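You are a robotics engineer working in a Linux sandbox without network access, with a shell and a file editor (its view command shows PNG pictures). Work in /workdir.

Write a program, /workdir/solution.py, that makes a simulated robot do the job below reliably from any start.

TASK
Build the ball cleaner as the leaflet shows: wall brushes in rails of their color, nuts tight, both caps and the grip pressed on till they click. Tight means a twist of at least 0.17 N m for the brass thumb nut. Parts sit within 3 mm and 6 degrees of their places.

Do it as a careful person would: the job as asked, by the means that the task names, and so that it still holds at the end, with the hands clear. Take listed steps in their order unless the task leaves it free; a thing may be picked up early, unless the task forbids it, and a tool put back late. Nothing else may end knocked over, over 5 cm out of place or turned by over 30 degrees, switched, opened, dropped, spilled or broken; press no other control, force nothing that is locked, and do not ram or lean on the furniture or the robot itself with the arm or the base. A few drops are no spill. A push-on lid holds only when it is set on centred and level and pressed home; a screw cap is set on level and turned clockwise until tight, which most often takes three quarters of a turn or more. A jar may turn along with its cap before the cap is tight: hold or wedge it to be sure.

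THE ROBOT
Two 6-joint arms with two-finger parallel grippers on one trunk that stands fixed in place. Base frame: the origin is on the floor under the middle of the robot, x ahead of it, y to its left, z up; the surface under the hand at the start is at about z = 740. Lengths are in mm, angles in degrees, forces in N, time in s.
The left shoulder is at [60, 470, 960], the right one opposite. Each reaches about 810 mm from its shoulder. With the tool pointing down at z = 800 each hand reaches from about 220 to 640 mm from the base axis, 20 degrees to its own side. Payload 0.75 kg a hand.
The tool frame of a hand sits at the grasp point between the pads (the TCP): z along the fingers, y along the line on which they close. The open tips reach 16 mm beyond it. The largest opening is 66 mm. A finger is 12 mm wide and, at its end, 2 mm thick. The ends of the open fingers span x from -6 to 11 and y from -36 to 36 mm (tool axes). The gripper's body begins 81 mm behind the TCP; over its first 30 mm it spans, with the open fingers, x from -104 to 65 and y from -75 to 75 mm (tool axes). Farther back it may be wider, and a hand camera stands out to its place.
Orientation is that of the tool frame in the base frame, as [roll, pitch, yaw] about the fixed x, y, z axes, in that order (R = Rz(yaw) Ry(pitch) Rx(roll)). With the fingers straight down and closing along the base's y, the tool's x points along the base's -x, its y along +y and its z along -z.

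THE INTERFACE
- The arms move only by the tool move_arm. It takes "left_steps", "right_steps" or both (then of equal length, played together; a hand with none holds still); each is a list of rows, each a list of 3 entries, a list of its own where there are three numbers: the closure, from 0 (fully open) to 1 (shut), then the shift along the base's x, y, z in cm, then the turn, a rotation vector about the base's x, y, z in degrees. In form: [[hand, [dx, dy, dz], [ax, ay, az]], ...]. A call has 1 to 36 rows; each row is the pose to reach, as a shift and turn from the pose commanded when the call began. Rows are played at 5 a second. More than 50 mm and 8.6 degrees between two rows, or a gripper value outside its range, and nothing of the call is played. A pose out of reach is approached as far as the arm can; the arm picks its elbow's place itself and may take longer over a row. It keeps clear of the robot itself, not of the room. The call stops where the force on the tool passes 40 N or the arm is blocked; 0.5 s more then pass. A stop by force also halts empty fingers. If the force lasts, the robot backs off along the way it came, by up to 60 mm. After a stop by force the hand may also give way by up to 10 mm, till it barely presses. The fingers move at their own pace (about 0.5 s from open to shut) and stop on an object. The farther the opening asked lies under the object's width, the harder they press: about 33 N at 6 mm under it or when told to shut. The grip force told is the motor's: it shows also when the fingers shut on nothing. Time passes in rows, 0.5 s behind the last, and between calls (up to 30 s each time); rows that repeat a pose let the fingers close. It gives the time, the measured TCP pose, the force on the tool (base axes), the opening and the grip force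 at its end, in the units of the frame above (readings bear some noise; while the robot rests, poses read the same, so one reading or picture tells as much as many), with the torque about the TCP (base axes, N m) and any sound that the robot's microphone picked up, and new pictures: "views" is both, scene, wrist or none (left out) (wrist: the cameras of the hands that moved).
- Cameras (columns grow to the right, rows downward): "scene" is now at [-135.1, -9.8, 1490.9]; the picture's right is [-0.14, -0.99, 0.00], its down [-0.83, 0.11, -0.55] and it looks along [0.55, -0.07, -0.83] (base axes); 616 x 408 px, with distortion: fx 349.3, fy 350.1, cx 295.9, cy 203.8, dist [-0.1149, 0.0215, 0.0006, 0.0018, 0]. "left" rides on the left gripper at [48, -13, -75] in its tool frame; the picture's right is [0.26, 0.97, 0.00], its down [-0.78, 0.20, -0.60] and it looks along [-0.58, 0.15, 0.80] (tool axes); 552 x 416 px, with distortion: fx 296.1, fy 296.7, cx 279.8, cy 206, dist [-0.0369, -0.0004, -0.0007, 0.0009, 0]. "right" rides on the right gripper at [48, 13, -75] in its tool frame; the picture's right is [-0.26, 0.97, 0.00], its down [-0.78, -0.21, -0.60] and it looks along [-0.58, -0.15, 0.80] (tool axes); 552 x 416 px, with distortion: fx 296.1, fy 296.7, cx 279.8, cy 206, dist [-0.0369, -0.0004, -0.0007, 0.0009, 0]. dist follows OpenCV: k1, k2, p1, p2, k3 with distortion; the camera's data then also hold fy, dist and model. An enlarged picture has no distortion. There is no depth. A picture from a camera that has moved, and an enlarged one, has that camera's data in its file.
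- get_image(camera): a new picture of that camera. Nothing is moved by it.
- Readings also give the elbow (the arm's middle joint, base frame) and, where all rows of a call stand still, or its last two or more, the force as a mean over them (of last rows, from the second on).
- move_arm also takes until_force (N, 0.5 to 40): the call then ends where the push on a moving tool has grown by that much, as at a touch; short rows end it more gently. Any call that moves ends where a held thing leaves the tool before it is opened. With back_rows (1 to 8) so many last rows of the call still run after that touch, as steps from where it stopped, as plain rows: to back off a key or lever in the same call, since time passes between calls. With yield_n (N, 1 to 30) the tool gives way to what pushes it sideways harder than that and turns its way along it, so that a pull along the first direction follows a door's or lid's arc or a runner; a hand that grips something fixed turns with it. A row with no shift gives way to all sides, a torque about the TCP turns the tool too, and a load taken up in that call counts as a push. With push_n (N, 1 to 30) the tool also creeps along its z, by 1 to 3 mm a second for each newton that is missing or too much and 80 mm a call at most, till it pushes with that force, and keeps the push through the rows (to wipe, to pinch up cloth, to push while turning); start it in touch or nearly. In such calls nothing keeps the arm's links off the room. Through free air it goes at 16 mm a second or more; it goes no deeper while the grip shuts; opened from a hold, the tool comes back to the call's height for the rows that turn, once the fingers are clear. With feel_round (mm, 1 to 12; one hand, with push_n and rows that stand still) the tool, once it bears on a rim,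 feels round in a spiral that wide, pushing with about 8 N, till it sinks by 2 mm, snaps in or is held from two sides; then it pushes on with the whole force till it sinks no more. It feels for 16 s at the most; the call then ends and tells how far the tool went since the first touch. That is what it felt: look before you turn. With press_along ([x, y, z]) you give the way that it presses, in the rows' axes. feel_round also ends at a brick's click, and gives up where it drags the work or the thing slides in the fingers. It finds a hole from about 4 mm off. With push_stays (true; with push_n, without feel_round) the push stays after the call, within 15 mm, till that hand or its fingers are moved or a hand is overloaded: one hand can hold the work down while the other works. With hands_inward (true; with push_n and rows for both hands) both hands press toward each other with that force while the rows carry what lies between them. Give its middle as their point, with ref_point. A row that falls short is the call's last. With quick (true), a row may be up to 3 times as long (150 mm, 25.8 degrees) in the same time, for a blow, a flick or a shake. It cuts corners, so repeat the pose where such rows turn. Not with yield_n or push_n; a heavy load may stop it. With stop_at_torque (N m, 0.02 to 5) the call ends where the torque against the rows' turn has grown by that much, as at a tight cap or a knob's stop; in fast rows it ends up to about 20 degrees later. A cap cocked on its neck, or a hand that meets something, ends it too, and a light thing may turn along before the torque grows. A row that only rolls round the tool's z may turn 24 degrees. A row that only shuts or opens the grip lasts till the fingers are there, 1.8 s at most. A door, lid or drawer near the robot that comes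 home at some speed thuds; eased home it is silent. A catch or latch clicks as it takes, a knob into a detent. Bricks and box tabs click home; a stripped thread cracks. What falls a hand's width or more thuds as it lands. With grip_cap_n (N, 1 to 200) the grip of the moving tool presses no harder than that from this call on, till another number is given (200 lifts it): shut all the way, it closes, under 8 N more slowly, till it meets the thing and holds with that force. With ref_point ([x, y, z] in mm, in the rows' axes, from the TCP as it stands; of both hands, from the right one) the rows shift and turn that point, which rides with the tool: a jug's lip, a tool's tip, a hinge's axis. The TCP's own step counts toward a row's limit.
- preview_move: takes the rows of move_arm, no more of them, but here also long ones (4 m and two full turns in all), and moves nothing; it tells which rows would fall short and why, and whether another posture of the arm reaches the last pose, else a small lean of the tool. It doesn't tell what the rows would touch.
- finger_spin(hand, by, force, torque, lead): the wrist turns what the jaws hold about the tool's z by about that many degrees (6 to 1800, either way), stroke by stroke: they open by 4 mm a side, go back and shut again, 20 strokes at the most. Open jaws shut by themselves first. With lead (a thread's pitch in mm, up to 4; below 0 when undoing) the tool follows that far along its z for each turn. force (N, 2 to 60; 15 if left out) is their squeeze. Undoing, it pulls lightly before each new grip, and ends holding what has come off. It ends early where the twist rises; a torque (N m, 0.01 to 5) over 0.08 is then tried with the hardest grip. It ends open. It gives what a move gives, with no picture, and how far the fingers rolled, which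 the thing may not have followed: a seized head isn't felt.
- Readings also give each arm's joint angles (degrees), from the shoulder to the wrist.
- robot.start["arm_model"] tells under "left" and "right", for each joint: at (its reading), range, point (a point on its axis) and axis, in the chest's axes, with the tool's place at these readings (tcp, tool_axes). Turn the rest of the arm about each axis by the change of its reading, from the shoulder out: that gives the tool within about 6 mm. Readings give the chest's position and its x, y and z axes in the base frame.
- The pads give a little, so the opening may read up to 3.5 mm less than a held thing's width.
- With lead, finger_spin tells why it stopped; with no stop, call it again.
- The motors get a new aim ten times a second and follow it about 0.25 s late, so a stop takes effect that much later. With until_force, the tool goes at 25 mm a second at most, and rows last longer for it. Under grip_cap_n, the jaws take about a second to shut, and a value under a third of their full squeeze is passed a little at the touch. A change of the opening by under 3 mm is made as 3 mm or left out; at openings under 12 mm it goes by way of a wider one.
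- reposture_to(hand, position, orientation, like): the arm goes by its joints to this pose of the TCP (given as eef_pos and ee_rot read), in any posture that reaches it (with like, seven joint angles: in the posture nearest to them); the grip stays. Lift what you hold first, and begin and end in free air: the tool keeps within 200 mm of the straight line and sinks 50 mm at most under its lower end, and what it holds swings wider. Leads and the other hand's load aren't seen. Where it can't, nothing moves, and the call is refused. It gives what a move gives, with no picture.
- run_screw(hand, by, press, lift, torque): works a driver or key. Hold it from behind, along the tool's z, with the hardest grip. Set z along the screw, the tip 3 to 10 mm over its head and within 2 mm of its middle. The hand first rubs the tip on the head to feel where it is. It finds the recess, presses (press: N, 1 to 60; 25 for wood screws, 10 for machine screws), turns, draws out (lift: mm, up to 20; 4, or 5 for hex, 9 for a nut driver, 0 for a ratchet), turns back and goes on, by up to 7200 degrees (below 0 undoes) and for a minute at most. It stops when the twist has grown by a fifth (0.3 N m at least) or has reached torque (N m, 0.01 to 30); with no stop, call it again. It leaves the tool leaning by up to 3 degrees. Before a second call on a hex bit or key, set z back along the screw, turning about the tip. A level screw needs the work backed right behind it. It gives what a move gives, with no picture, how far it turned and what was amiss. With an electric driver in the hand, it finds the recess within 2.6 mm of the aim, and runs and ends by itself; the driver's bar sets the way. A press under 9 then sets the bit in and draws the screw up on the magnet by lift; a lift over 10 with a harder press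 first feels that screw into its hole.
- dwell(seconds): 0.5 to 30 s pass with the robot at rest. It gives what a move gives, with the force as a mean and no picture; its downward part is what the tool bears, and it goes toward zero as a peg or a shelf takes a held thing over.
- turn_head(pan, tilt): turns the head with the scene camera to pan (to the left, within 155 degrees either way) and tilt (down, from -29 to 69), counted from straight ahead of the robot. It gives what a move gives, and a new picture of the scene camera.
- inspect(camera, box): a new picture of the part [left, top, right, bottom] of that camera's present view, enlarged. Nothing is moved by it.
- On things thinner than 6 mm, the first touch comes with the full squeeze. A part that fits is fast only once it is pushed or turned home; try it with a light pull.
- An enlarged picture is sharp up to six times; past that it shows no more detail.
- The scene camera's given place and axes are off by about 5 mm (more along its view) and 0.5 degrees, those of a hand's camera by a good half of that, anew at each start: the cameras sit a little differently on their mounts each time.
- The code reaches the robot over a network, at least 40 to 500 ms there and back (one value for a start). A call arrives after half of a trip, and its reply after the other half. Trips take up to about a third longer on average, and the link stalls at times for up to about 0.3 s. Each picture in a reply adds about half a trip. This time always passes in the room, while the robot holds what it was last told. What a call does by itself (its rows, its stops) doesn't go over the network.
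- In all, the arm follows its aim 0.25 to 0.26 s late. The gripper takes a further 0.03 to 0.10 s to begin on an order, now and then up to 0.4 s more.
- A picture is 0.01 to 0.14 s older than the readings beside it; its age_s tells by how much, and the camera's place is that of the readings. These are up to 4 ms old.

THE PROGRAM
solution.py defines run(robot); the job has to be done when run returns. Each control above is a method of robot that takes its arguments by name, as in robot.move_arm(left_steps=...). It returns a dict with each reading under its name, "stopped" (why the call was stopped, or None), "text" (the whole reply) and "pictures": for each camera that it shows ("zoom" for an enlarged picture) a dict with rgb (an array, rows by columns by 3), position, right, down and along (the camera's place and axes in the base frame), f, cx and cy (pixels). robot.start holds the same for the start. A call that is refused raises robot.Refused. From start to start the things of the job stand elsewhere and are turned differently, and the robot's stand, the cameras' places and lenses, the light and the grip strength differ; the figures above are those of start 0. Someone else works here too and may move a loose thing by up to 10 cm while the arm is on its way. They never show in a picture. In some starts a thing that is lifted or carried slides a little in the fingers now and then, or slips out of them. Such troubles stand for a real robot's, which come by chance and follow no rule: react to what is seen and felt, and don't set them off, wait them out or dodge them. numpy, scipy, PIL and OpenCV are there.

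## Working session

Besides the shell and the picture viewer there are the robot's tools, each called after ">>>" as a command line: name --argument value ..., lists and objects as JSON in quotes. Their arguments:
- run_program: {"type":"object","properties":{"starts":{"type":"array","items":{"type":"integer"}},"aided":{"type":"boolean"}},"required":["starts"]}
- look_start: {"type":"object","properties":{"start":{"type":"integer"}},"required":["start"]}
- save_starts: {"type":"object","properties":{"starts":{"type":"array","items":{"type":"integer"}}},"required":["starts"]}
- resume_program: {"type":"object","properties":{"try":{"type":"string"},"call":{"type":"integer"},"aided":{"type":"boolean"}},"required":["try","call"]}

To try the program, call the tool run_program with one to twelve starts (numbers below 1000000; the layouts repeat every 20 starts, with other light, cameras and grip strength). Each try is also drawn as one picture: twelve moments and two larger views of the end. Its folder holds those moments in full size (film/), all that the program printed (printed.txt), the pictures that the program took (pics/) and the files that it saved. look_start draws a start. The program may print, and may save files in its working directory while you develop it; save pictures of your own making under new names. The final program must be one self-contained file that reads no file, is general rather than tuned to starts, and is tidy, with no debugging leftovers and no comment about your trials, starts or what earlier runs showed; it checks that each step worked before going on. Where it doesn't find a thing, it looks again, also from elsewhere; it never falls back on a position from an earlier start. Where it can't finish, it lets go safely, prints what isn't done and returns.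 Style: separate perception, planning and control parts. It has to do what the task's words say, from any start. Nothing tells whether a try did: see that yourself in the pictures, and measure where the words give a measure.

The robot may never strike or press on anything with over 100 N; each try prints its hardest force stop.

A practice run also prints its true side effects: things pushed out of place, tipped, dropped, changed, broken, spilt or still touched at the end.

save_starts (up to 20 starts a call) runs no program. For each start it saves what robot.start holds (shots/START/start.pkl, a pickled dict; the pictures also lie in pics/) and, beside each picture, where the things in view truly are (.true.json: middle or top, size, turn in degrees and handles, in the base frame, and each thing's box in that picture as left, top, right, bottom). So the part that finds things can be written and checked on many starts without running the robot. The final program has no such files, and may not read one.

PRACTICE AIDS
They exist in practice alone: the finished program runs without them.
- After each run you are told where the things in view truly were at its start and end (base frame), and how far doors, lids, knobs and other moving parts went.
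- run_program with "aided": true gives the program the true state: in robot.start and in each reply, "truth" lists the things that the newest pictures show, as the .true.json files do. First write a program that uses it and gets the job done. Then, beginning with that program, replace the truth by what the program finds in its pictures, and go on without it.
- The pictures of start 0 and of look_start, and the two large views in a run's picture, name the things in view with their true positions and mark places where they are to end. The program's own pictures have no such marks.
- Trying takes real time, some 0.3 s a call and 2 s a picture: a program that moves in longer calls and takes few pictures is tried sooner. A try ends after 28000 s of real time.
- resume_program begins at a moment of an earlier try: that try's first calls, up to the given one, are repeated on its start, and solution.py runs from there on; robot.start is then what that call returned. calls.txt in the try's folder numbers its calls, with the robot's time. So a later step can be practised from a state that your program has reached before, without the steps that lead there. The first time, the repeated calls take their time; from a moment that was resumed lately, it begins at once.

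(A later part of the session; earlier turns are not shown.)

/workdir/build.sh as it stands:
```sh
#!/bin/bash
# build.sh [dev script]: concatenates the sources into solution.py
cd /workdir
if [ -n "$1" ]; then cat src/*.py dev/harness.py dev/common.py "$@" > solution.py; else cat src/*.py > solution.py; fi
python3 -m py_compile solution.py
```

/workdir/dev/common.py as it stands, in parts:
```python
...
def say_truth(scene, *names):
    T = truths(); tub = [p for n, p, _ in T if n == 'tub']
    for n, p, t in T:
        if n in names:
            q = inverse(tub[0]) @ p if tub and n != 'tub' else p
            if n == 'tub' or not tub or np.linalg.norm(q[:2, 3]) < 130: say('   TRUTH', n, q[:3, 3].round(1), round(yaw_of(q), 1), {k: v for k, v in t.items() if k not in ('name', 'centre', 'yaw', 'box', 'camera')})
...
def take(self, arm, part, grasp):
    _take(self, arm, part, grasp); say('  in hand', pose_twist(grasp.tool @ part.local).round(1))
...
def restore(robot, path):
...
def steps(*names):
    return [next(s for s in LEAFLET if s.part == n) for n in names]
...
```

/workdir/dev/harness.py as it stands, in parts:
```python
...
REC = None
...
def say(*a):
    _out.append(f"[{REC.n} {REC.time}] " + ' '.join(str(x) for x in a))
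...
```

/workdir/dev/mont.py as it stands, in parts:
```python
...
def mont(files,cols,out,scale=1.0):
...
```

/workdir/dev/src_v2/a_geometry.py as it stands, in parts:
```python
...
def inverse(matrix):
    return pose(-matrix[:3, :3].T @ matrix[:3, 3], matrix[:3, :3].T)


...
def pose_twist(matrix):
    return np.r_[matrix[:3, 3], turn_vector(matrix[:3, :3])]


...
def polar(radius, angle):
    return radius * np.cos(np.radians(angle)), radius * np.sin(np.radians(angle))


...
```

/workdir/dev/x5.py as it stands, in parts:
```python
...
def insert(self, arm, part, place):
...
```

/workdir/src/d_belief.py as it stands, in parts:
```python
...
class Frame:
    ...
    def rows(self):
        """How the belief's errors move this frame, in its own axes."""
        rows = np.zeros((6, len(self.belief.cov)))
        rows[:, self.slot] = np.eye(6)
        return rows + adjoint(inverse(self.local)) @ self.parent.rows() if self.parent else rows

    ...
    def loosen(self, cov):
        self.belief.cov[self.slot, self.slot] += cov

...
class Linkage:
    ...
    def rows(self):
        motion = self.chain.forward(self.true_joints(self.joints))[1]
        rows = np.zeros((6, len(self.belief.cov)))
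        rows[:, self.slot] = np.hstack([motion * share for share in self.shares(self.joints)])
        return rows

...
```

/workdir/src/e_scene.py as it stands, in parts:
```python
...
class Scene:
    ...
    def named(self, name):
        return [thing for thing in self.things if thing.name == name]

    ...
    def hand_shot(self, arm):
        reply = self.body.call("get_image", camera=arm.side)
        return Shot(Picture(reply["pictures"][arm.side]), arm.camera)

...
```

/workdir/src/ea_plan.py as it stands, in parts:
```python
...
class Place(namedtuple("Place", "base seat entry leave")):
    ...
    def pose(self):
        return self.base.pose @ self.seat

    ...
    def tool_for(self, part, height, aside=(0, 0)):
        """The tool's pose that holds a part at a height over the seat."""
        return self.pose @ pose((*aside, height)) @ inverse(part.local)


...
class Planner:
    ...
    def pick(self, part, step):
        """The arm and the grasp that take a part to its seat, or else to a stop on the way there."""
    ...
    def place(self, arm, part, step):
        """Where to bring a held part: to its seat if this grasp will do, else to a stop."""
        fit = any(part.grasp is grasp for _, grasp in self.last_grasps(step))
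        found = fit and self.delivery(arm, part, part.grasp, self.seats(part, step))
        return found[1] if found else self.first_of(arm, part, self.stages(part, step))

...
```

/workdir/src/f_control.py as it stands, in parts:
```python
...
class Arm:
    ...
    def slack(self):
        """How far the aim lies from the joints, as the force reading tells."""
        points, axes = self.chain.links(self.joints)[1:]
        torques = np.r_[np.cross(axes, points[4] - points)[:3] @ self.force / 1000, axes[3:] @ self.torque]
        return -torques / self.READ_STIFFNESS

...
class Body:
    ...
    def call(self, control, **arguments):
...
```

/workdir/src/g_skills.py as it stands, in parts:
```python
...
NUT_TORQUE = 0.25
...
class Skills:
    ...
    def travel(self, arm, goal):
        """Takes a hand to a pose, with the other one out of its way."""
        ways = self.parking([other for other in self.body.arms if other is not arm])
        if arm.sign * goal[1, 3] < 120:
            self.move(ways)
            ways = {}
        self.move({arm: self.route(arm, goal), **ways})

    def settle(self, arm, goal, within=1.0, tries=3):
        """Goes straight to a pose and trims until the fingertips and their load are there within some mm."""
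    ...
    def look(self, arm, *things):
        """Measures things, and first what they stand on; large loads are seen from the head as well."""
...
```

View /tmp/k7.png

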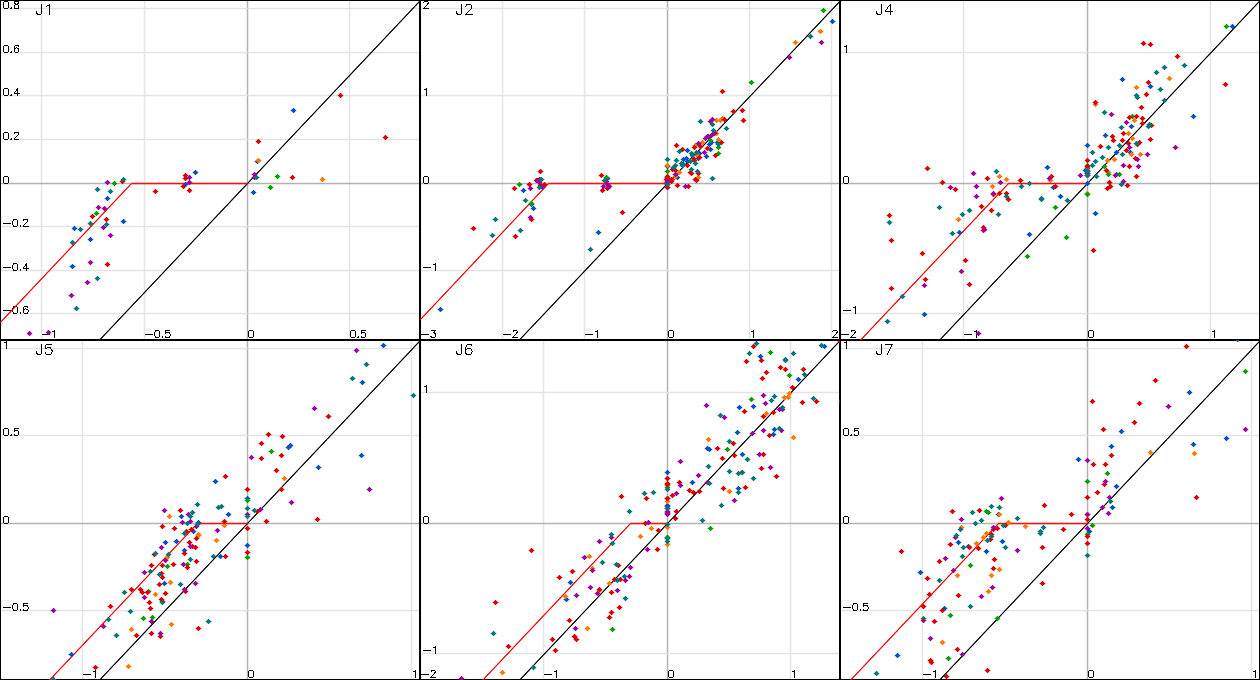

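```bash
cd /workdir; F='PINCH|PRESS|LOWERED|MISHAP|>>|RELEASED|HALT|DRAGGED|strain|REJECTED'; echo ==1; awk '/PINCH nut/{c++} c>=1' runs/011_start1/say.txt | grep -v "fit scene" | cut -c1-230 | head -44; echo ==2;  awk '/PINCH seal/{c++} c>=1' runs/011_start2/say.txt | grep -v "fit scene" | cut -c1-200 | head -30; echo ==5; grep -E "$F" runs/011_start5/say.txt | cut -c1-200 | tail -24
```

```text
==1
[106 173.2] ===== PINCH nut right [ 0  0 11] 20 42 at [ 684. -160.  741.]
[107 178.5] move r by [ 428.2 -121.3  -71.5] off [2.9 0.1 5. ] Fz 1.1 w 43.3
[108 178.5]   fit right nut share 0.83 n 47 twist [-12.7   1.9  11.5  -0.1   0.2   0.7] 0.1s 
[109 180.6] move r by [-14.2   2.1 -19.2] off [-0.1  2.4  1. ] Fz -3.4 w 43.3
[110 181.7] move r by [ 0.1 -2.8 -1.3] off [-1.4  1.2 -1.2] Fz -2.8 w 43.3
[111 182.9] move r by [ 1.4 -1.4  1. ] off [0.3 0.2 0.2] Fz 0.0 w 43.3
[112 182.9]   fit right nut share 0.76 n 77 twist [-0.5  0.9  1.4 -0.2  0.1  0.1] 0.1s 
[113 184.7] move r by [ -0.5   0.7 -17. ] off [-1.1 -2.3 -2.6] Fz 3.2 w 43.3
[114 185.9] move r by [1.1 2.1 2.4] off [ 1.  -0.7  0.6] Fz -3.6 w 43.3
[115 187.1] move r by [-1.   0.7 -0.6] off [ 0.4  0.7 -0.1] Fz -3.6 w 43.3
[116 188.6] grip right 0 -> 22.2 33.0 [7.7 3.3 0.2]
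[117 190.2] move r by [-0. -0. 28.] off [-1.5  0.3 -5.4] Fz -5.8 w 22.2
[118 190.2]   fit right nut share 0.85 n 53 twist [ 0.1 -0.1  0.8 -0.2 -0.2  0. ] 0.1s 
[118 190.2]   in hand [-0.4 -0.2  0.3 -0.4  0.2 -0.1]
[119 193.5] move r by [-188.2 -143.1    0.6] off [ 5.3 -0.1  6.8] Fz 1.9 w 22.2
[120 193.5]   fit right nut share 0.67 n 54 twist [ 0.9  0.5 -2.9  2.9 -2.3 -0. ] 0.1s 
[121 195.7] move r by [ -5.2  -1.3 -23.5] off [ 7.  -0.1  9.8] Fz 12.5 w 22.2
[122 197.0] move r by [ -7.   -0.1 -10. ] off [ 7.8 -0.   8.4] Fz 17.4 w 22.2
[123 198.4] move r by [-7.8 -0.  -8.4] off [6.7 0.1 7. ] Fz 21.5 w 22.2
[123 198.4]   before lower [ 7.3  0.1 14.2 -0.1 -1.4 -0. ] aside [0 0]
[124 200.0] move r by [-6.7 -0.1 -6.9] off [6.4 0.4 6.6] Fz 28.5 w 22.2 C
[124 200.0]   LOWERED nut [ 6.9  0.7 13.9  0.7 -1.1 -0.4] F [ 3.5 -3.8 28.5]
[125 201.6] grip right 33 -> 32.8 0.1 [ 3.8 -4.6 29.3]
[126 203.3] move r by [-0. -0. 31.] off [-24.8  -3.1 -27.3] Fz -4.6 w 33.1
[127 203.3]   fit right nut share 0.75 n 81 twist [ 0.7  0.  15.   0.2 -1.6 -0. ] 0.1s 
[127 203.3]   RELEASED nut [-0.8  0.1  6.   0.1 -0.5 -0. ]
[127 203.3] ===== PINCH nut right [-3. -1. 11.] 20 0 at [ 489. -300.  749.]
[127 203.3] MISHAP the right arm cannot reach [ 466. -306.  804.]
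[127 203.3] MISHAP the right arm cannot reach [ 466. -306.  821.]
[127 203.3] HALT the right arm cannot reach [ 466. -306.  821.]
[127 203.3] MISHAP the right arm cannot reach [ 466. -306.  821.]
[127 203.3] EXC Traceback (most recent call last):
  File "solution.py", line 1928, in dev_run
    try: main(REC)
         ~~~~^^^^^
  File "solution.py", line 2067, in main
    finish(job)
    ~~~~~~^^^^^
  File "solution.py", line 2036, in finish
    job.skills.park(); tub = job.scene.tub; job.scene.measure(job.scene.zoom(np.vstack([tub.corners, tub.corners + 50 * UP])), tub); say_truth(job.scene, *KIT)
    ~~~~~~~~~~~~~~~^^
  File "solution.py", line 1595, in park
    self.move(self.parking(self.body.arms))
              ~~~~~~~~~~~~^^^^^^^^^^^^^^^^
==2
[90 142.7] ===== PINCH seal ring left [ 5. 75.  3.] -4 0 at [592. 375. 757.]
[91 148.6] move l by [299.4 495.8 -84.7] off [1.5 1.5 3.7] Fz 2.9 w 26.9
[92 148.6]   fit left board+ share 0.60 n 112 twist [-4.  -2.4  2.2  1.3  1.1 -0.2] 0.1s 
[92 148.6]   fit left seal ring share 0.77 n 79 twist [-0.6 -0.2  1.2  0.2  0.2 -0.5] 0.1s 
[93 150.3] move l by [ -3.7  -6.1 -23.2] off [-1.3 -1.3 -0.5] Fz 1.2 w 26.9
[94 151.4] move l by [1.4 1.3 0.3] off [-1.2 -1.4 -1.2] Fz 1.5 w 26.9
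[95 152.4] move l by [1.2 1.4 1.2] off [ 0.8 -0.3  0.6] Fz -0.9 w 26.9
[96 152.4]   fit left board+ share 0.69 n 141 twist [-0.3  0.1 -1.6  0.4  0.2  0.2] 0.1s 
[96 152.4]   fit left seal ring share 0.73 n 118 twist [-0.2 -0.1 -0.1  0.1  0.1 -0.1] 0.1s 
[97 153.9] move l by [ -1.3   0.2 -15.5] off [1.  1.3 0.2] Fz 2.1 w 26.9
[98 154.9] move l by [-0.8 -1.3 -0.2] off [-1.2  0.   0.6] Fz 0.2 w 26.9
[99 156.0] move l by [ 1.2 -0.  -0.6] off [1.5 0.6 0.5] Fz -1.5 w 26.9
[100 157.4] grip left 0 -> 8.3 22.2 [11.1  0.6  0.2]
[101 158.8] move l by [-0.  0. 28.] off [-1.8 -0.5 -4.4] Fz -4.0 w 8.0
[103 158.8]   fit left seal ring share 0.62 n 74 twist [-3.8 -0.1 -0.1  0.4  1.9 -2.8] 0.1s 
[103 158.8]   in hand [-6.2  0.3 -2.   1.4  1.9 -2.7]
[104 162.3]    >> move_arm stopped in row 10 (left hand): the held thing left the tool; the commanded pose is now the measured one || stopped in row 10 (left hand): the held thing left the tool; the c
[104 162.3] move l by [-295.5 -414.5   82.4] off [261.4 266.1  36.3] Fz -0.6 w 0.0
[104 162.3] MISHAP the seal ring slipped out of the fingers
[105 165.6] move l by [-224.1  241.3   54.2] off [ 0.  -1.4 -1.1] Fz 1.6 w 0.0
[115 166.7] SURVEY 8s missing ['seal ring'] board [ 571. -283.  740.] 180; board [557. 309. 740.] 2; tub [300. -43. 740.] 3; lid [ 604. -345.  764.] -0; red wall brush [457. 191. 748.] 2; blue wall br
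[125 176.8] SURVEY 8s missing ['seal ring'] board [ 571. -283.  740.] 180; board [557. 309. 740.] 1; tub [300. -43. 740.] 3; lid [ 604. -345.  764.] -0; red wall brush [457. 191. 748.] 2; blue wall br
[135 187.1] SURVEY 7s missing ['seal ring'] board [ 571. -284.  740.] 180; board [557. 309. 740.] 1; tub [300. -43. 740.] 3; lid [ 604. -345.  764.] -0; red wall brush [457. 191. 748.] 2; blue wall br
[145 197.3] SURVEY 7s missing ['seal ring'] board [ 571. -284.  740.] 180; board [557. 309. 739.] 1; tub [300. -43. 740.] 3; lid [ 604. -345.  763.] -0; red wall brush [457. 191. 748.] 3; blue wall br
[145 197.3] HALT the seal ring is nowhere to be seen
[146 197.3]    TRUTH tub [299.  -41.1 740. ] 3.0 {'size': [190.0, 194.0, 103.0], 'tilt': 0, 'foot_top_z': [740.0, 843.0]}
[146 197.3]    TRUTH floor brush [-0.  -0.9 16. ] -39.0 {'size': [94.0, 94.0, 24.0], 'tilt': 0, 'foot_top_z': [756.0, 780.0]}
[146 197.3]    TRUTH rotor [-0.8 -0.5 40. ] -1.0 {'size': [78.0, 68.0, 88.0], 'tilt': 0, 'foot_top_z': [780.0, 868.0]}
==5
[90 137.8]   LOWERED rotor [ 0.8 -2.6 17.4 -0.6 -0.2 -0.2] F [-2.2  2.8  6.1]
[97 144.4]   LOWERED rotor [ 0.3  0.2 11.1 -0.  -0.  -0.1] F [ 0.7 -0.4  1.7]
[106 153.4]   LOWERED rotor [ 0.9 -0.7 -1.1 -0.  -0.2 -0. ] F [-6.2 11.4  0.9]
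[109 156.6]   RELEASED rotor [ 0.2 -0.1 -1.2  0.3  0.1 -0.1]
[109 156.6] ===== PINCH seal ring left [ 5. 75.  3.] -4 0 at [605. 366. 758.]
[136 189.4]   LOWERED seal ring [-0.5  0.4  2.8 -0.  -0.2 -0.2] F [-2.1  4.6  1.3]
[139 192.2]   RELEASED seal ring [-0.6 -0.1  1.8  0.4  1.1 -0.8]
[139 192.2] ===== PINCH lid right [-46   0  13] 30 0 at [ 606. -343.  764.]
[159 215.9]   LOWERED lid [ 1.   0.5 21.9  0.2 -0.4  0.2] F [ 1.4  1.5 11. ]
[168 224.4]   LOWERED lid [ 0.   0.9 21.6  0.2 -0.  -0.2] F [-1.2 -2.3 13.6]
[176 231.2]   LOWERED lid [ 1.3  0.6 21.5  0.3 -0.4  0.1] F [-0.9 -0.7  6.3]
[183 237.2]   LOWERED lid [ 1.7 -0.6 21.4  0.2 -0.4  0.1] F [-1.1 -2.8  5.4]
[194 247.7]   LOWERED lid [-1.3  0.6  1.3  0.2  0.1  0.2] F [-1.  -0.3  6.2]
[197 250.4]   RELEASED lid [ 0.   0.3  0.4  0.2 -0.4  0.2]
[197 250.4] ===== PINCH bushing left [ 0  0 15] 180 10 at [473. 405. 750.]
[219 279.7]   LOWERED bushing [-1.7  1.9 24.9  0.5  0.5  0.1] F [-1.   0.8  7.6]
[225 285.4]   LOWERED bushing [-0.3  0.2 24.8  0.1  0.1  0. ] F [ 1.4 -1.   2.3]
[236 296.6]   LOWERED bushing [-0.7  1.4  5.5  0.3  0.2 -0.3] F [ 0.3 -1.3  7.5]
[242 302.3]   LOWERED bushing [-0.8  1.5  5.8  0.5  0.4 -0. ] F [ 1.2 -1.   6.6]
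[247 307.0]   LOWERED bushing [-0.8  1.5  6.1  0.2  0.   0.1] F [-0.9  1.5 10.6]
[250 309.2]   fit left tub+ share 0.47 n 160 twist [-0.  -0.7  0.1 -0.1 -0.   0.1] 0.1s REJECTED
[255 315.0]   LOWERED bushing [-0.5 -0.5 -0.   0.2  0.3 -0. ] F [ 0.6 -0.8  3. ]
[258 318.2]   RELEASED bushing [-0.1  0.1 -0.  -0.7  1.1  0. ]
[258 318.2] HALT no hand can bring the crank to its seat
```

```bash
cd /workdir; F='PINCH|PRESS|LOWERED|MISHAP|>>|RELEASED|HALT|DRAGGED|strain|REJECTED|TRUTH'; echo ==3; grep -E "$F" runs/011_start3/say.txt | cut -c1-150 | awk '/PINCH bushing/{c++} c>=1' | head -60; echo; for k in 1 5; do grep SURVEY runs/011_start$k/say.txt | head -1; done; grep -E "fit scene (board|tub)" runs/011_start1/say.txt | head; ls runs/011_start2/pics | sed -n 22,40p | tr '\n' ' '
```

```text
==3
[181 250.9] ===== PINCH bushing left [ 0  0 15] 0 10 at [464. 404. 752.]
[201 279.6]   LOWERED bushing [ 1.3 -1.7 36.4 -0.7 -0.6 -0.3] F [ 2.  -7.3  9.2]
[210 289.4]   LOWERED bushing [ 0.4  1.  24.1  0.2 -0.2  0.1] F [ 0.1 -2.   2.2]
[217 296.6]   LOWERED bushing [ 1.2 -1.3 25.4 -0.3 -0.3  0.1] F [-2.5  6.3  6. ]
[225 305.3]   LOWERED bushing [ 2.3 -1.9 25.8 -0.5 -0.4 -0.4] F [ 2.2 -5.7 10.4]
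[236 317.7]   LOWERED bushing [ 0.6 -0.2  0.4 -0.1 -0.1 -0.3] F [-0.8  0.3  4.7]
[239 320.4]   RELEASED bushing [ 0.1  0.3  0.4  0.7 -1.   0. ]
[239 320.4]    TRUTH rotor [ 0.2  0.  40. ] 0.0 {'size': [78.0, 68.0, 88.0], 'tilt': 0, 'foot_top_z': [780.0, 868.0]}
[239 320.4]    TRUTH bushing [ 0.   0.2 82.5] -20.0 {'size': [30.0, 30.0, 19.0], 'tilt': 0, 'foot_top_z': [823.0, 842.0]}
[239 320.4] ===== PINCH crank right [  0 -16   9] -90 0 at [ 462. -247.  750.]
[260 349.1]   LOWERED crank [ 2.1  3.7 13.9  0.8 -0.4 -0.1] F [0.8 0.4 7.4]
[268 357.8]   LOWERED crank [ 1.   2.5  1.8  0.6 -0.2 -0.2] F [ 1.   1.2 11.2]
[271 361.1]   RELEASED crank [-0.3 -2.   1.8  7.4  0.9 -0.3]
[271 361.1]    TRUTH rotor [-0.  -1.9 40. ] 0.0 {'size': [78.0, 68.0, 88.0], 'tilt': 3, 'foot_top_z': [778.0, 871.0]}
[271 361.1]    TRUTH crank [ -1.   -4.1 106. ] 0.0 {'size': [83.0, 24.0, 36.0], 'tilt': 8, 'foot_top_z': [840.0, 886.0]}
[271 361.1] ===== PINCH crank left [  0 -16   9] -90 18 at [290. -47. 851.]
[293 392.2]   LOWERED crank [ 1.2 -1.6 13.6 -0.7 -0.4 -0.2] F [-0.2 -1.1  4.5]
[302 402.3]   LOWERED crank [ 0.6 -1.2  2.6 -0.4 -0.3  0.2] F [ 0.3 -1.   6.6]
[309 409.7]   LOWERED crank [ 0.1 -1.3  2.3 -0.8 -0.2 -0. ] F [ 1.8 -4.   5.9]
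[312 413.0]   RELEASED crank [ 0.1  0.1 -0.4  1.3 -0.2  0.1]
[312 413.0]    TRUTH rotor [-0.  -1.9 41. ] 0.0 {'size': [78.0, 68.0, 88.0], 'tilt': 3, 'foot_top_z': [778.0, 871.0]}
[312 413.0]    TRUTH crank [  0.   -4.2 106. ] 0.0 {'size': [83.0, 24.0, 36.0], 'tilt': 8, 'foot_top_z': [839.0, 886.0]}
[312 413.0] ===== PINCH grip right [ 0  0 22] 200 0 at [ 465. -390.  751.]
[334 444.0]   LOWERED grip [-3.4  2.1  3.1  0.1  0.7  0.2] F [ 1.3 -2.5  9. ]
[338 447.5]   RELEASED grip [-1.2  2.1  4.9  0.7  1.  -0. ]
[338 447.5]    TRUTH rotor [-0.1 -2.  40. ] 5.0 {'size': [78.0, 68.0, 88.0], 'tilt': 3, 'foot_top_z': [778.0, 871.0]}
[338 447.5] ===== PRESS grip right 180 0 touch [ 303.2 -116.3  911. ]
[347 458.0]   strain [ 302.8 -120.1  903.6] F [ 1.5 -1.   8.9] T [ 0.11 -0.02 -0.06] w 0.0 clicks 0
[348 459.7]    >> move_arm None || heard: snap
[348 459.7]   strain [ 304.6 -121.3  899.8] F [ 1.6 -1.2 22.4] T [-0.01  0.01 -0.05] w 0.0 clicks 1
[349 461.3]   strain [ 305.3 -120.2  902.5] F [ 0.  -1.3  4.1] T [0.13 0.04 0.03] w 0.0 clicks 1
[350 462.8] ===== PINCH shaft cap right [0 0 9] 200 0 at [ 524. -217.  750.]
[364 481.1]   fit right rotor+ share 0.47 n 235 twist [ 0.1 -0.5  0.1  0.1  0.1  0.9] 0.1s REJECTED
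[364 481.1] MISHAP the rotor is not where it was
[373 495.4]   fit right rotor+ share 0.46 n 198 twist [ 0.2  0.2  0.7 -0.4 -0.2  0.1] 0.1s REJECTED
[373 495.4] MISHAP the rotor is not where it was
[373 495.4] HALT the rotor is not where it was
[375 500.8]    TRUTH tub [293.  -43.2 740. ] 5.0 {'size': [190.0, 194.0, 103.0], 'tilt': 0, 'foot_top_z': [740.0, 843.0]}
[375 500.8]    TRUTH floor brush [ 0.   0.2 16. ] -59.0 {'size': [94.0, 94.0, 24.0], 'tilt': 0, 'foot_top_z': [756.0, 780.0]}
[375 500.8]    TRUTH rotor [-0.1 -2.4 40. ] 3.0 {'size': [78.0, 68.0, 88.0], 'tilt': 3, 'foot_top_z': [778.0, 871.0]}
[375 500.8]    TRUTH seal ring [ 1.3  0.2 77.5] 0.0 {'size': [188.0, 178.0, 5.0], 'tilt': 0, 'foot_top_z': [818.0, 823.0]}
[375 500.8]    TRUTH bushing [-0.2 -1.8 83.5] -11.0 {'size': [30.0, 30.0, 19.0], 'tilt': 3, 'foot_top_z': [823.0, 844.0]}
[375 500.8]    TRUTH lid [-0.  -0.7 82.5] 0.0 {'size': [188.0, 178.0, 17.0], 'tilt': 0, 'foot_top_z': [823.0, 840.0]}
[375 500.8]    TRUTH crank [  0.9  -5.4 106. ] 2.0 {'size': [83.0, 24.0, 36.0], 'tilt': 10, 'foot_top_z': [838.0, 889.0]}

[10 5.7] SURVEY 23s missing [] board [574. 297. 740.] -1; tub [494.  16. 740.] -7; lid [ 602. -348.  764.] -1; seal ring [614. 360. 758.] -0; floor brush [611. 359. 749.] -1; rotor [483. 298. 749.] 60; red wall brush [469. 182. 749.] 1; blue wall brush [680. 180. 749.] 2; red wall brush [610. 181. 749.] 1; blue wall brush [540. 181. 749.] 1; port cap [ 480. -175.  740.] -0; crank [207. 216. 740.] 178; grip [ 476. -401.  740.] -0; bushing [478. 403. 749.] -1; nut [ 554. -162.  740.] -0; nut [ 620. -163.  740.] -0; nut [ 686. -163.  740.] -0; shaft cap [ 539. -226.  740.] -0
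[5 5.5] SURVEY 16s missing [] board [567. 304. 739.] -180; board [ 569. -279.  739.] -180; tub [505.   1. 740.] -2; lid [ 603. -340.  764.] 0; seal ring [606. 368. 757.] 0; floor brush [603. 366. 749.] -180; rotor [475. 303. 748.] 60; red wall brush [463. 188. 748.] 1; blue wall brush [674. 189. 748.] 3; red wall brush [604. 189. 748.] 2; blue wall brush [533. 188. 748.] 2; port cap [ 471. -167.  748.] -180; crank [705. 195. 748.] 2; grip [ 470. -390.  748.] -180; bushing [469. 409. 749.] -180; nut [ 544. -153.  749.] -180; nut [ 609. -153.  749.] -180; nut [ 675. -153.  749.] -180; shaft cap [ 530. -217.  748.] -180
[2 5.7]   fit scene board share 0.57 n 307 twist [-3.8 -1.3  5.  -0.2 -0.1  0.1] 0.1s 
[2 5.7]   fit scene tub share 0.62 n 700 twist [ 0.1 -0.1  0.   0.1  0.1 -0.1] 0.1s 
[3 5.7]   fit scene tub share 0.70 n 700 twist [-2.3 -1.8  1.2  0.2 -0.   0.1] 0.2s 
[4 5.7]   fit scene board share 0.55 n 304 twist [-1.5 -2.1 -0.3  0.  -0.3  0. ] 0.1s 
[62 115.4]   fit scene tub share 0.67 n 500 twist [-3.9  1.9  3.1  0.1  0.   0. ] 0.2s 
[65 118.2]   fit scene tub share 0.67 n 429 twist [-1.6  0.1  2.5  0.1 -0.  -0.1] 0.1s 
[86 148.8]   fit scene tub+ share 0.54 n 297 twist [-0.9 -0.1  1.6  0.   0.1  0.1] 0.2s 
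[89 151.5]   fit scene tub+ share 0.59 n 254 twist [-1.   0.1  1.3 -0.   0.1  0. ] 0.1s 
[97 160.2]   fit scene tub+ share 0.59 n 249 twist [-0.7  0.   0.9 -0.   0.   0.1] 0.1s 
033_right.png 036_right.json 036_right.png 048_right.json 048_right.png 051_left.json 051_left.png 054_left.json 054_left.png 059_left.json 059_left.png 062_left.json 062_left.png 065_left.json 065_left.png 081_left.json 081_left.png 083_left.json 083_left.png 
```

```bash
cd /workdir; cat dev/mont.py | head -30; ls runs/011_start2/o_09* runs/011_start2/o_10*; ls runs/011_start2/film | head -20
```

```text
import sys,cv2,numpy as np
def mont(files,cols,out,scale=1.0):
    ims=[cv2.imread(f) if isinstance(f,str) else f for f in files]
    h=max(i.shape[0] for i in ims); w=max(i.shape[1] for i in ims)
    rows=(len(ims)+cols-1)//cols
    M=np.zeros((rows*h,cols*w,3),np.uint8)
    for k,i in enumerate(ims):
        y,x=(k//cols)*h,(k%cols)*w
        M[y:y+i.shape[0],x:x+i.shape[1]]=i
        if isinstance(files[k],str): cv2.putText(M,files[k].split('/')[-1][:-4],(x+3,y+14),0,0.45,(255,0,255),1)
    if scale!=1: M=cv2.resize(M,None,fx=scale,fy=scale,interpolation=cv2.INTER_CUBIC if scale>1 else cv2.INTER_AREA)
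    cv2.imwrite(out,M)
if __name__=='__main__':
    mont(sys.argv[4:],int(sys.argv[2]),sys.argv[1],float(sys.argv[3]))
runs/011_start2/o_090_left.jpg
runs/011_start2/o_092_left.jpg
runs/011_start2/o_096_left.jpg
runs/011_start2/o_103_left.jpg
runs/011_start2/o_103_scene.jpg
runs/011_start2/o_107_scene.jpg
runs/011_start2/o_108_scene.jpg
runs/011_start2/o_109_scene.jpg
00_0s.png
01_16s.png
02_41s.png
03_54s.png
04_65s.png
05_87s.png
06_99s.png
07_118s.png
08_136s.png
09_157s.png
10_187s.png
11_206s.png
```

```bash
cd /workdir; r=runs/011_start2; python3 - <<'E'
import sys; sys.path.insert(0,'dev')
import cv2; from mont import mont
r='runs/011_start2/'
ims=[cv2.resize(cv2.imread(r+f),(620,440),interpolation=cv2.INTER_AREA) for f in ('o_096_left.jpg','o_103_left.jpg','o_103_scene.jpg','o_109_scene.jpg')]
mont(ims,2,'/tmp/m.png')
E
```

```text
(no output)
```

View /tmp/m.png

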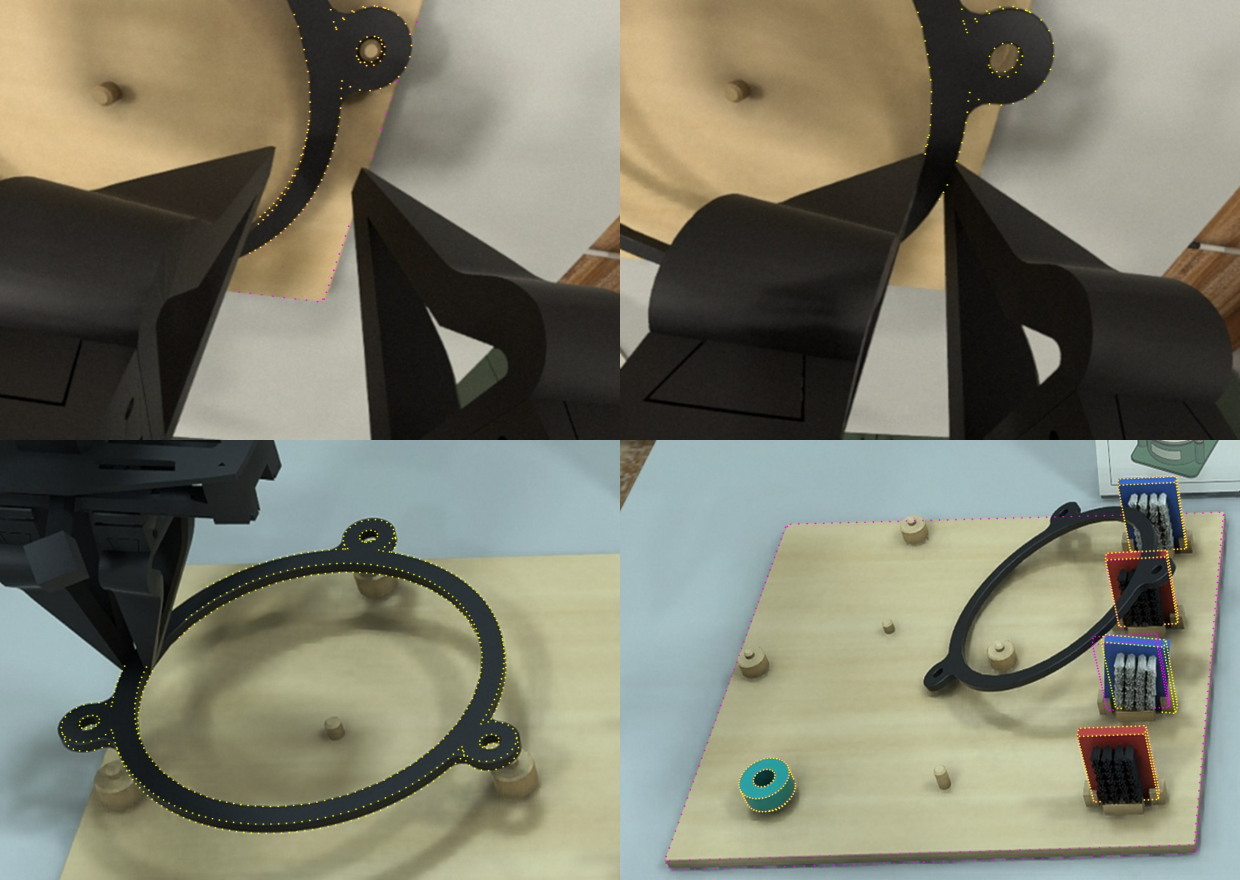

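```bash
cd /workdir; ls runs/011_start{0,3,4,5}/ck*; cat > dev/x6.py <<'E'
def feel(job, arm, part, place, aside, wide, push, rows=5):
    sk = job.skills
    sk.settle(arm, place.tool_for(part, place.entry + 8), 1.5, 2)
    sk.look(arm, place.base, part)
    sk.settle(arm, place.tool_for(part, place.entry + 2, aside), 1.0, 2)
    say('  FEEL from', pose_twist(inverse(place.pose) @ part.pose).round(1), 'wide', wide, 'push', push); t0 = REC.time
    r = job.body.call('move_arm', **{arm.side + '_steps': arm.rows([arm.aim] * rows)}, push_n=push, feel_round=wide, press_along=[0, 0, -1])
    arm.aim = arm.joints + arm.slack()
    say('  FELT to', pose_twist(inverse(place.pose) @ part.pose).round(1), 'F', arm.force, 'w', arm.width, f'{REC.time - t0:.1f}s')
    job.scene.hand_shot(arm); say_truth(job.scene, part.name)
    part.loosen(0.03 * part.doubt)
def main(robot):
    lid = robot.start['time'] < 140
    job = restore(robot, '/workdir/runs/011_start4/ck_071_seal_ring.pkl' if lid else '/workdir/runs/011_start0/ck_090_lid.pkl'); sk = job.skills
    step = steps('lid' if lid else 'nut')[0]
    part = min(job.scene.named(step.part), key=lambda p: p.pose[0, 3])
    arm, grasp = job.planner.pick(part, step); sk.take(arm, part, grasp); place = job.planner.place(arm, part, step)
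    sk.travel(arm, place.tool_for(part, place.entry + 22)); sk.look(arm, place.base, part)
    for i, (wide, push) in enumerate([(4, 5), (4, 5), (3, 2), (3, 2), (6, 5), (6, 5), (4, 8)]):
        feel(job, arm, part, place, polar(1.5, 137.5 * i), wide, push)
    if not lid:
        for i in range(3):
            reply = job.body.call("finger_spin", hand=arm.side, by=1080, force=15, torque=NUT_TORQUE, lead=1.0)
            arm.aim, arm.opening = arm.joints + arm.slack(), arm.width
            say('  spun', pose_twist(inverse(place.pose) @ part.pose).round(1), 'F', arm.force, 'T', arm.torque, 'w', arm.width, 'J7', arm.joints[5].round())
            job.scene.hand_shot(arm); say_truth(job.scene, 'nut')
            if reply['stopped']: break
E
./build.sh dev/x6.py
```

```text
runs/011_start0/ck_035_drag.pkl
runs/011_start0/ck_062_seal_ring.pkl
runs/011_start0/ck_090_lid.pkl
runs/011_start3/ck_038_drag.pkl
runs/011_start3/ck_081_floor_brush.pkl
runs/011_start3/ck_107_rotor.pkl
runs/011_start3/ck_137_seal_ring.pkl
runs/011_start3/ck_181_lid.pkl
runs/011_start3/ck_239_bushing.pkl
runs/011_start3/ck_312_crank.pkl
runs/011_start3/ck_350_grip.pkl
runs/011_start4/ck_037_drag.pkl
runs/011_start4/ck_071_seal_ring.pkl
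runs/011_start4/ck_242_lid.pkl
runs/011_start5/ck_037_drag.pkl
runs/011_start5/ck_064_floor_brush.pkl
runs/011_start5/ck_109_rotor.pkl
runs/011_start5/ck_139_seal_ring.pkl
runs/011_start5/ck_197_lid.pkl
runs/011_start5/ck_258_bushing.pkl
```

>>> resume_program --try "011_start0" --call 90 --aided true

```text
start 0: the program ran to its end; ended at 178 s after 11 calls; force stops 0; side effects: bw nut is still touched; bw nut does not stay where it was left; picture: runs/012_start0/film.png
truly, at the start (base frame, mm): ball cleaner tub middle [515.0, 11.0, 791.0], turned -94.0 degrees; round floor brush middle [605.0, 362.0, 761.0], turned -90.0 degrees; red wall brush middle [460.0, 185.0, 779.0], turned -90.0 degrees; red wall brush middle [600.0, 185.0, 779.0], turned -90.0 degrees; blue wall brush middle [530.0, 185.0, 779.0], turned -90.0 degrees; blue wall brush middle [670.0, 185.0, 779.0], turned -90.0 degrees; paddle rotor middle [473.0, 291.0, 793.0], turned -30.0 degrees; seal ring middle [615.0, 362.0, 763.0], turned -90.0 degrees; teal bushing middle [472.0, 405.0, 758.0], turned -90.0 degrees; ball cleaner lid middle [615.0, -342.0, 769.0], turned -90.0 degrees; crank arm middle [465.0, -275.0, 767.0], turned -90.0 degrees; brass thumb nut middle [675.0, -155.0, 757.0], turned -90.0 degrees; brass thumb nut middle [610.0, -155.0, 757.0], turned -90.0 degrees; brass thumb nut middle [545.0, -155.0, 757.0], turned -90.0 degrees; green port cap middle [472.0, -168.0, 755.0], turned -90.0 degrees; black shaft cap middle [530.0, -218.0, 757.0], turned -90.0 degrees
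truly, at the end (base frame, mm): ball cleaner tub middle [301.0, -42.0, 791.0], turned -88.0 degrees; round floor brush middle [605.0, 362.0, 761.0], turned -90.0 degrees; red wall brush middle [460.0, 185.0, 779.0], turned -90.0 degrees; red wall brush middle [600.0, 185.0, 779.0], turned -90.0 degrees; blue wall brush middle [530.0, 185.0, 779.0], turned -90.0 degrees; blue wall brush middle [670.0, 185.0, 779.0], turned -90.0 degrees; paddle rotor middle [473.0, 291.0, 793.0], turned -30.0 degrees; seal ring middle [310.0, -43.0, 820.0], turned -88.0 degrees; teal bushing middle [472.0, 405.0, 758.0], turned -90.0 degrees; ball cleaner lid middle [310.0, -42.0, 831.0], turned -88.0 degrees; crank arm middle [463.0, -276.0, 767.0], turned -90.0 degrees; brass thumb nut middle [608.0, -156.0, 757.0], turned -90.0 degrees; brass thumb nut middle [457.0, -66.0, 775.0], turned -31.0 degrees; green port cap middle [470.0, -169.0, 755.0], turned -90.0 degrees; black shaft cap middle [528.0, -219.0, 757.0], turned -90.0 degrees; red crank grip middle [469.0, -391.0, 769.0], turned -90.0 degrees
Traceback (most recent call last):
  File "solution.py", line 1928, in dev_run
    try: main(REC)
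         ~~~~^^^^^
  File "solution.py", line 2055, in main
    sk.travel(arm, place.tool_for(part, place.entry + 22)); sk.look(arm, place.base, part)
                                                            ~~~~~~~^^^^^^^^^^^^^^^^^^^^^^^
  File "solution.py", line 1622, in look
    order = list(dict.fromkeys([thing.root for thing in things] + list(things)))
                                ^^^^^^^^^^
AttributeError: 'Frame' object has no attribute 'root'
```

>>> resume_program --try "011_start4" --call 71 --aided true

```text
start 4: the program ran to its end; ended at 300 s after 67 calls; force stops 0; side effects: bw lid is still touched; picture: runs/013_start4/film.png
truly, at the start (base frame, mm): ball cleaner tub middle [488.0, -1.0, 791.0], turned -93.0 degrees; round floor brush middle [598.0, 347.0, 761.0], turned -91.0 degrees; red wall brush middle [451.0, 172.0, 779.0], turned -91.0 degrees; red wall brush middle [591.0, 170.0, 779.0], turned -91.0 degrees; blue wall brush middle [521.0, 171.0, 779.0], turned -91.0 degrees; blue wall brush middle [661.0, 170.0, 779.0], turned -91.0 degrees; paddle rotor middle [465.0, 278.0, 793.0], turned -31.0 degrees; seal ring middle [608.0, 347.0, 763.0], turned -91.0 degrees; teal bushing middle [465.0, 392.0, 758.0], turned -91.0 degrees; ball cleaner lid middle [615.0, -342.0, 769.0], turned -90.0 degrees; crank arm middle [465.0, -274.0, 767.0], turned -90.0 degrees; brass thumb nut middle [675.0, -155.0, 757.0], turned -90.0 degrees; brass thumb nut middle [610.0, -155.0, 757.0], turned -90.0 degrees; brass thumb nut middle [545.0, -155.0, 757.0], turned -90.0 degrees; green port cap middle [472.0, -168.0, 755.0], turned -90.0 degrees; black shaft cap middle [530.0, -218.0, 757.0], turned -90.0 degrees
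truly, at the end (base frame, mm): ball cleaner tub middle [294.0, -42.0, 791.0], turned -84.0 degrees; round floor brush middle [598.0, 347.0, 761.0], turned -91.0 degrees; red wall brush middle [451.0, 172.0, 779.0], turned -91.0 degrees; red wall brush middle [591.0, 170.0, 779.0], turned -91.0 degrees; blue wall brush middle [521.0, 171.0, 779.0], turned -91.0 degrees; blue wall brush middle [661.0, 170.0, 779.0], turned -91.0 degrees; paddle rotor middle [465.0, 278.0, 793.0], turned -31.0 degrees; seal ring middle [303.0, -42.0, 821.0], turned -84.0 degrees; teal bushing middle [465.0, 392.0, 758.0], turned -91.0 degrees; ball cleaner lid middle [302.0, -40.0, 832.0], turned -84.0 degrees; crank arm middle [464.0, -275.0, 767.0], turned -90.0 degrees; brass thumb nut middle [674.0, -155.0, 757.0], turned -90.0 degrees; brass thumb nut middle [609.0, -155.0, 757.0], turned -90.0 degrees; brass thumb nut middle [544.0, -155.0, 757.0], turned -90.0 degrees; green port cap middle [471.0, -168.0, 755.0], turned -90.0 degrees; black shaft cap middle [529.0, -218.0, 757.0], turned -90.0 degrees
```

```bash
cd /workdir; for d in $(ls -d runs/012* runs/013*); do echo == $d; grep -E "FEEL|FELT|>>|TRUTH|spun|EXC|MISHAP|Error" $d/say.txt | cut -c1-380; done
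```

```text
== runs/012_start0
[11 177.5] EXC Traceback (most recent call last):
AttributeError: 'Frame' object has no attribute 'root'
== runs/013_start4
[18 152.4]   FEEL from [ 1.7  0.4 23.   0.  -0.2  0.1] wide 4 push 5
[19 168.3]    >> move_arm stopped in row 5 (right hand): it sank and bears again, or is held from two sides; the commanded pose is now the measured one || the right tool went since the first touch: [-1.8, -4.0, -6.4] | stopped in row 5 (right hand): it sank and bears again, or is held from two sides; the commanded pose is now the measured one
[19 168.3]   FELT to [ 2.   1.3 16.1 -0.6 -2.6  3.7] F [0.  2.4 2.2] w 50.4 15.9s
[20 168.3]    TRUTH lid [  2.2   1.6 100.5] 3.0 {'size': [188.0, 178.0, 17.0], 'tilt': 4, 'foot_top_z': [831.0, 866.0]}
[26 175.3]   FEEL from [-1.6  1.9 21.9  0.4 -0.  -0.5] wide 4 push 5
[27 189.8]    >> move_arm stopped in row 5 (right hand): it sank and bears again, or is held from two sides; the commanded pose is now the measured one || the right tool went since the first touch: [-2.2, -4.0, -4.6] | stopped in row 5 (right hand): it sank and bears again, or is held from two sides; the commanded pose is now the measured one
[27 189.8]   FELT to [-3.6 -0.7 15.7 -0.4 -2.5  0.1] F [-1.6 -1.  -2.3] w 50.4 14.5s
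[28 189.8]    TRUTH lid [ -3.   -0.3 100.5] -1.0 {'size': [188.0, 178.0, 17.0], 'tilt': 4, 'foot_top_z': [831.0, 866.0]}
[34 197.0]   FEEL from [-0.  -1.5 21.9  0.  -0.1 -0.2] wide 3 push 2
[35 208.6]    >> move_arm stopped in row 5 (right hand): it sank and bears again, or is held from two sides; the commanded pose is now the measured one || the right tool went since the first touch: [-0.3, 0.7, -4.8] | stopped in row 5 (right hand): it sank and bears again, or is held from two sides; the commanded pose is now the measured one
[35 208.6]   FELT to [-0.9 -0.2 12.7  0.2 -0.3  0. ] F [-0.8 -0.4  0.5] w 50.4 11.6s
[36 208.6]    TRUTH lid [  0.9  -1.4 101.5] -2.0 {'size': [188.0, 178.0, 17.0], 'tilt': 9, 'foot_top_z': [823.0, 878.0]}
[42 215.9]   FEEL from [-0.3  1.3 22.1 -0.4  0.4 -0.2] wide 3 push 2
[43 233.9]    >> move_arm None || the right tool went since the first touch: [3.0, -5.5, 0.0]
[43 233.9]   FELT to [ 3.9 -0.7 20.4 -0.1 -0.5  2.1] F [6.3 6.9 5.2] w 50.4 18.0s
[44 233.9]    TRUTH lid [  5.   -0.3 102.5] 1.0 {'size': [188.0, 178.0, 17.0], 'tilt': 0, 'foot_top_z': [843.0, 860.0]}
[50 241.0]   FEEL from [-3.2 -0.3 22.3 -0.2  0.   0.1] wide 6 push 5
[51 260.2]    >> move_arm None || the right tool went since the first touch: [-0.1, -2.4, 0.4]
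[51 260.2]   FELT to [-2.7 -2.3  1.   0.9 -0.5 -0.4] F [-2.5  2.1  3.9] w 50.4 19.2s
[52 260.2]    TRUTH lid [-0.  -0.7 83.5] 0.0 {'size': [188.0, 178.0, 17.0], 'tilt': 0, 'foot_top_z': [823.0, 841.0]}
[58 267.4]   FEEL from [ 0.3 -0.2 22.1  0.1 -0.1  0.2] wide 6 push 5
[59 288.0]    >> move_arm None || the right tool went since the first touch: [-2.4, -0.4, -4.9]
[59 288.0]   FELT to [-1.6 -1.5  3.   0.2 -3.6 -2.5] F [ 0.  -7.6  3. ] w 50.4 20.6s
[60 288.0]    TRUTH lid [ 0.1  0.3 83.5] -1.0 {'size': [188.0, 178.0, 17.0], 'tilt': 1, 'foot_top_z': [823.0, 842.0]}
[65 294.1]   FEEL from [-0.3  1.1 22.2 -0.3  0.   0.2] wide 4 push 8
[66 299.7]    >> move_arm stopped in row 5 (right hand): it sank and bears again, or is held from two sides; the commanded pose is now the measured one || the right tool went since the first touch: [-0.6, -0.1, -15.0] | stopped in row 5 (right hand): it sank and bears again, or is held from two sides; the commanded pose is now the measured one
[66 299.7]   FELT to [-0.4  1.3  2.7  0.4 -2.3  0.7] F [-1.9 -4.3 -0.4] w 50.4 5.6s
[67 299.7]    TRUTH lid [ 0.2  1.2 83.5] 0.0 {'size': [188.0, 178.0, 17.0], 'tilt': 0, 'foot_top_z': [823.0, 841.0]}
```

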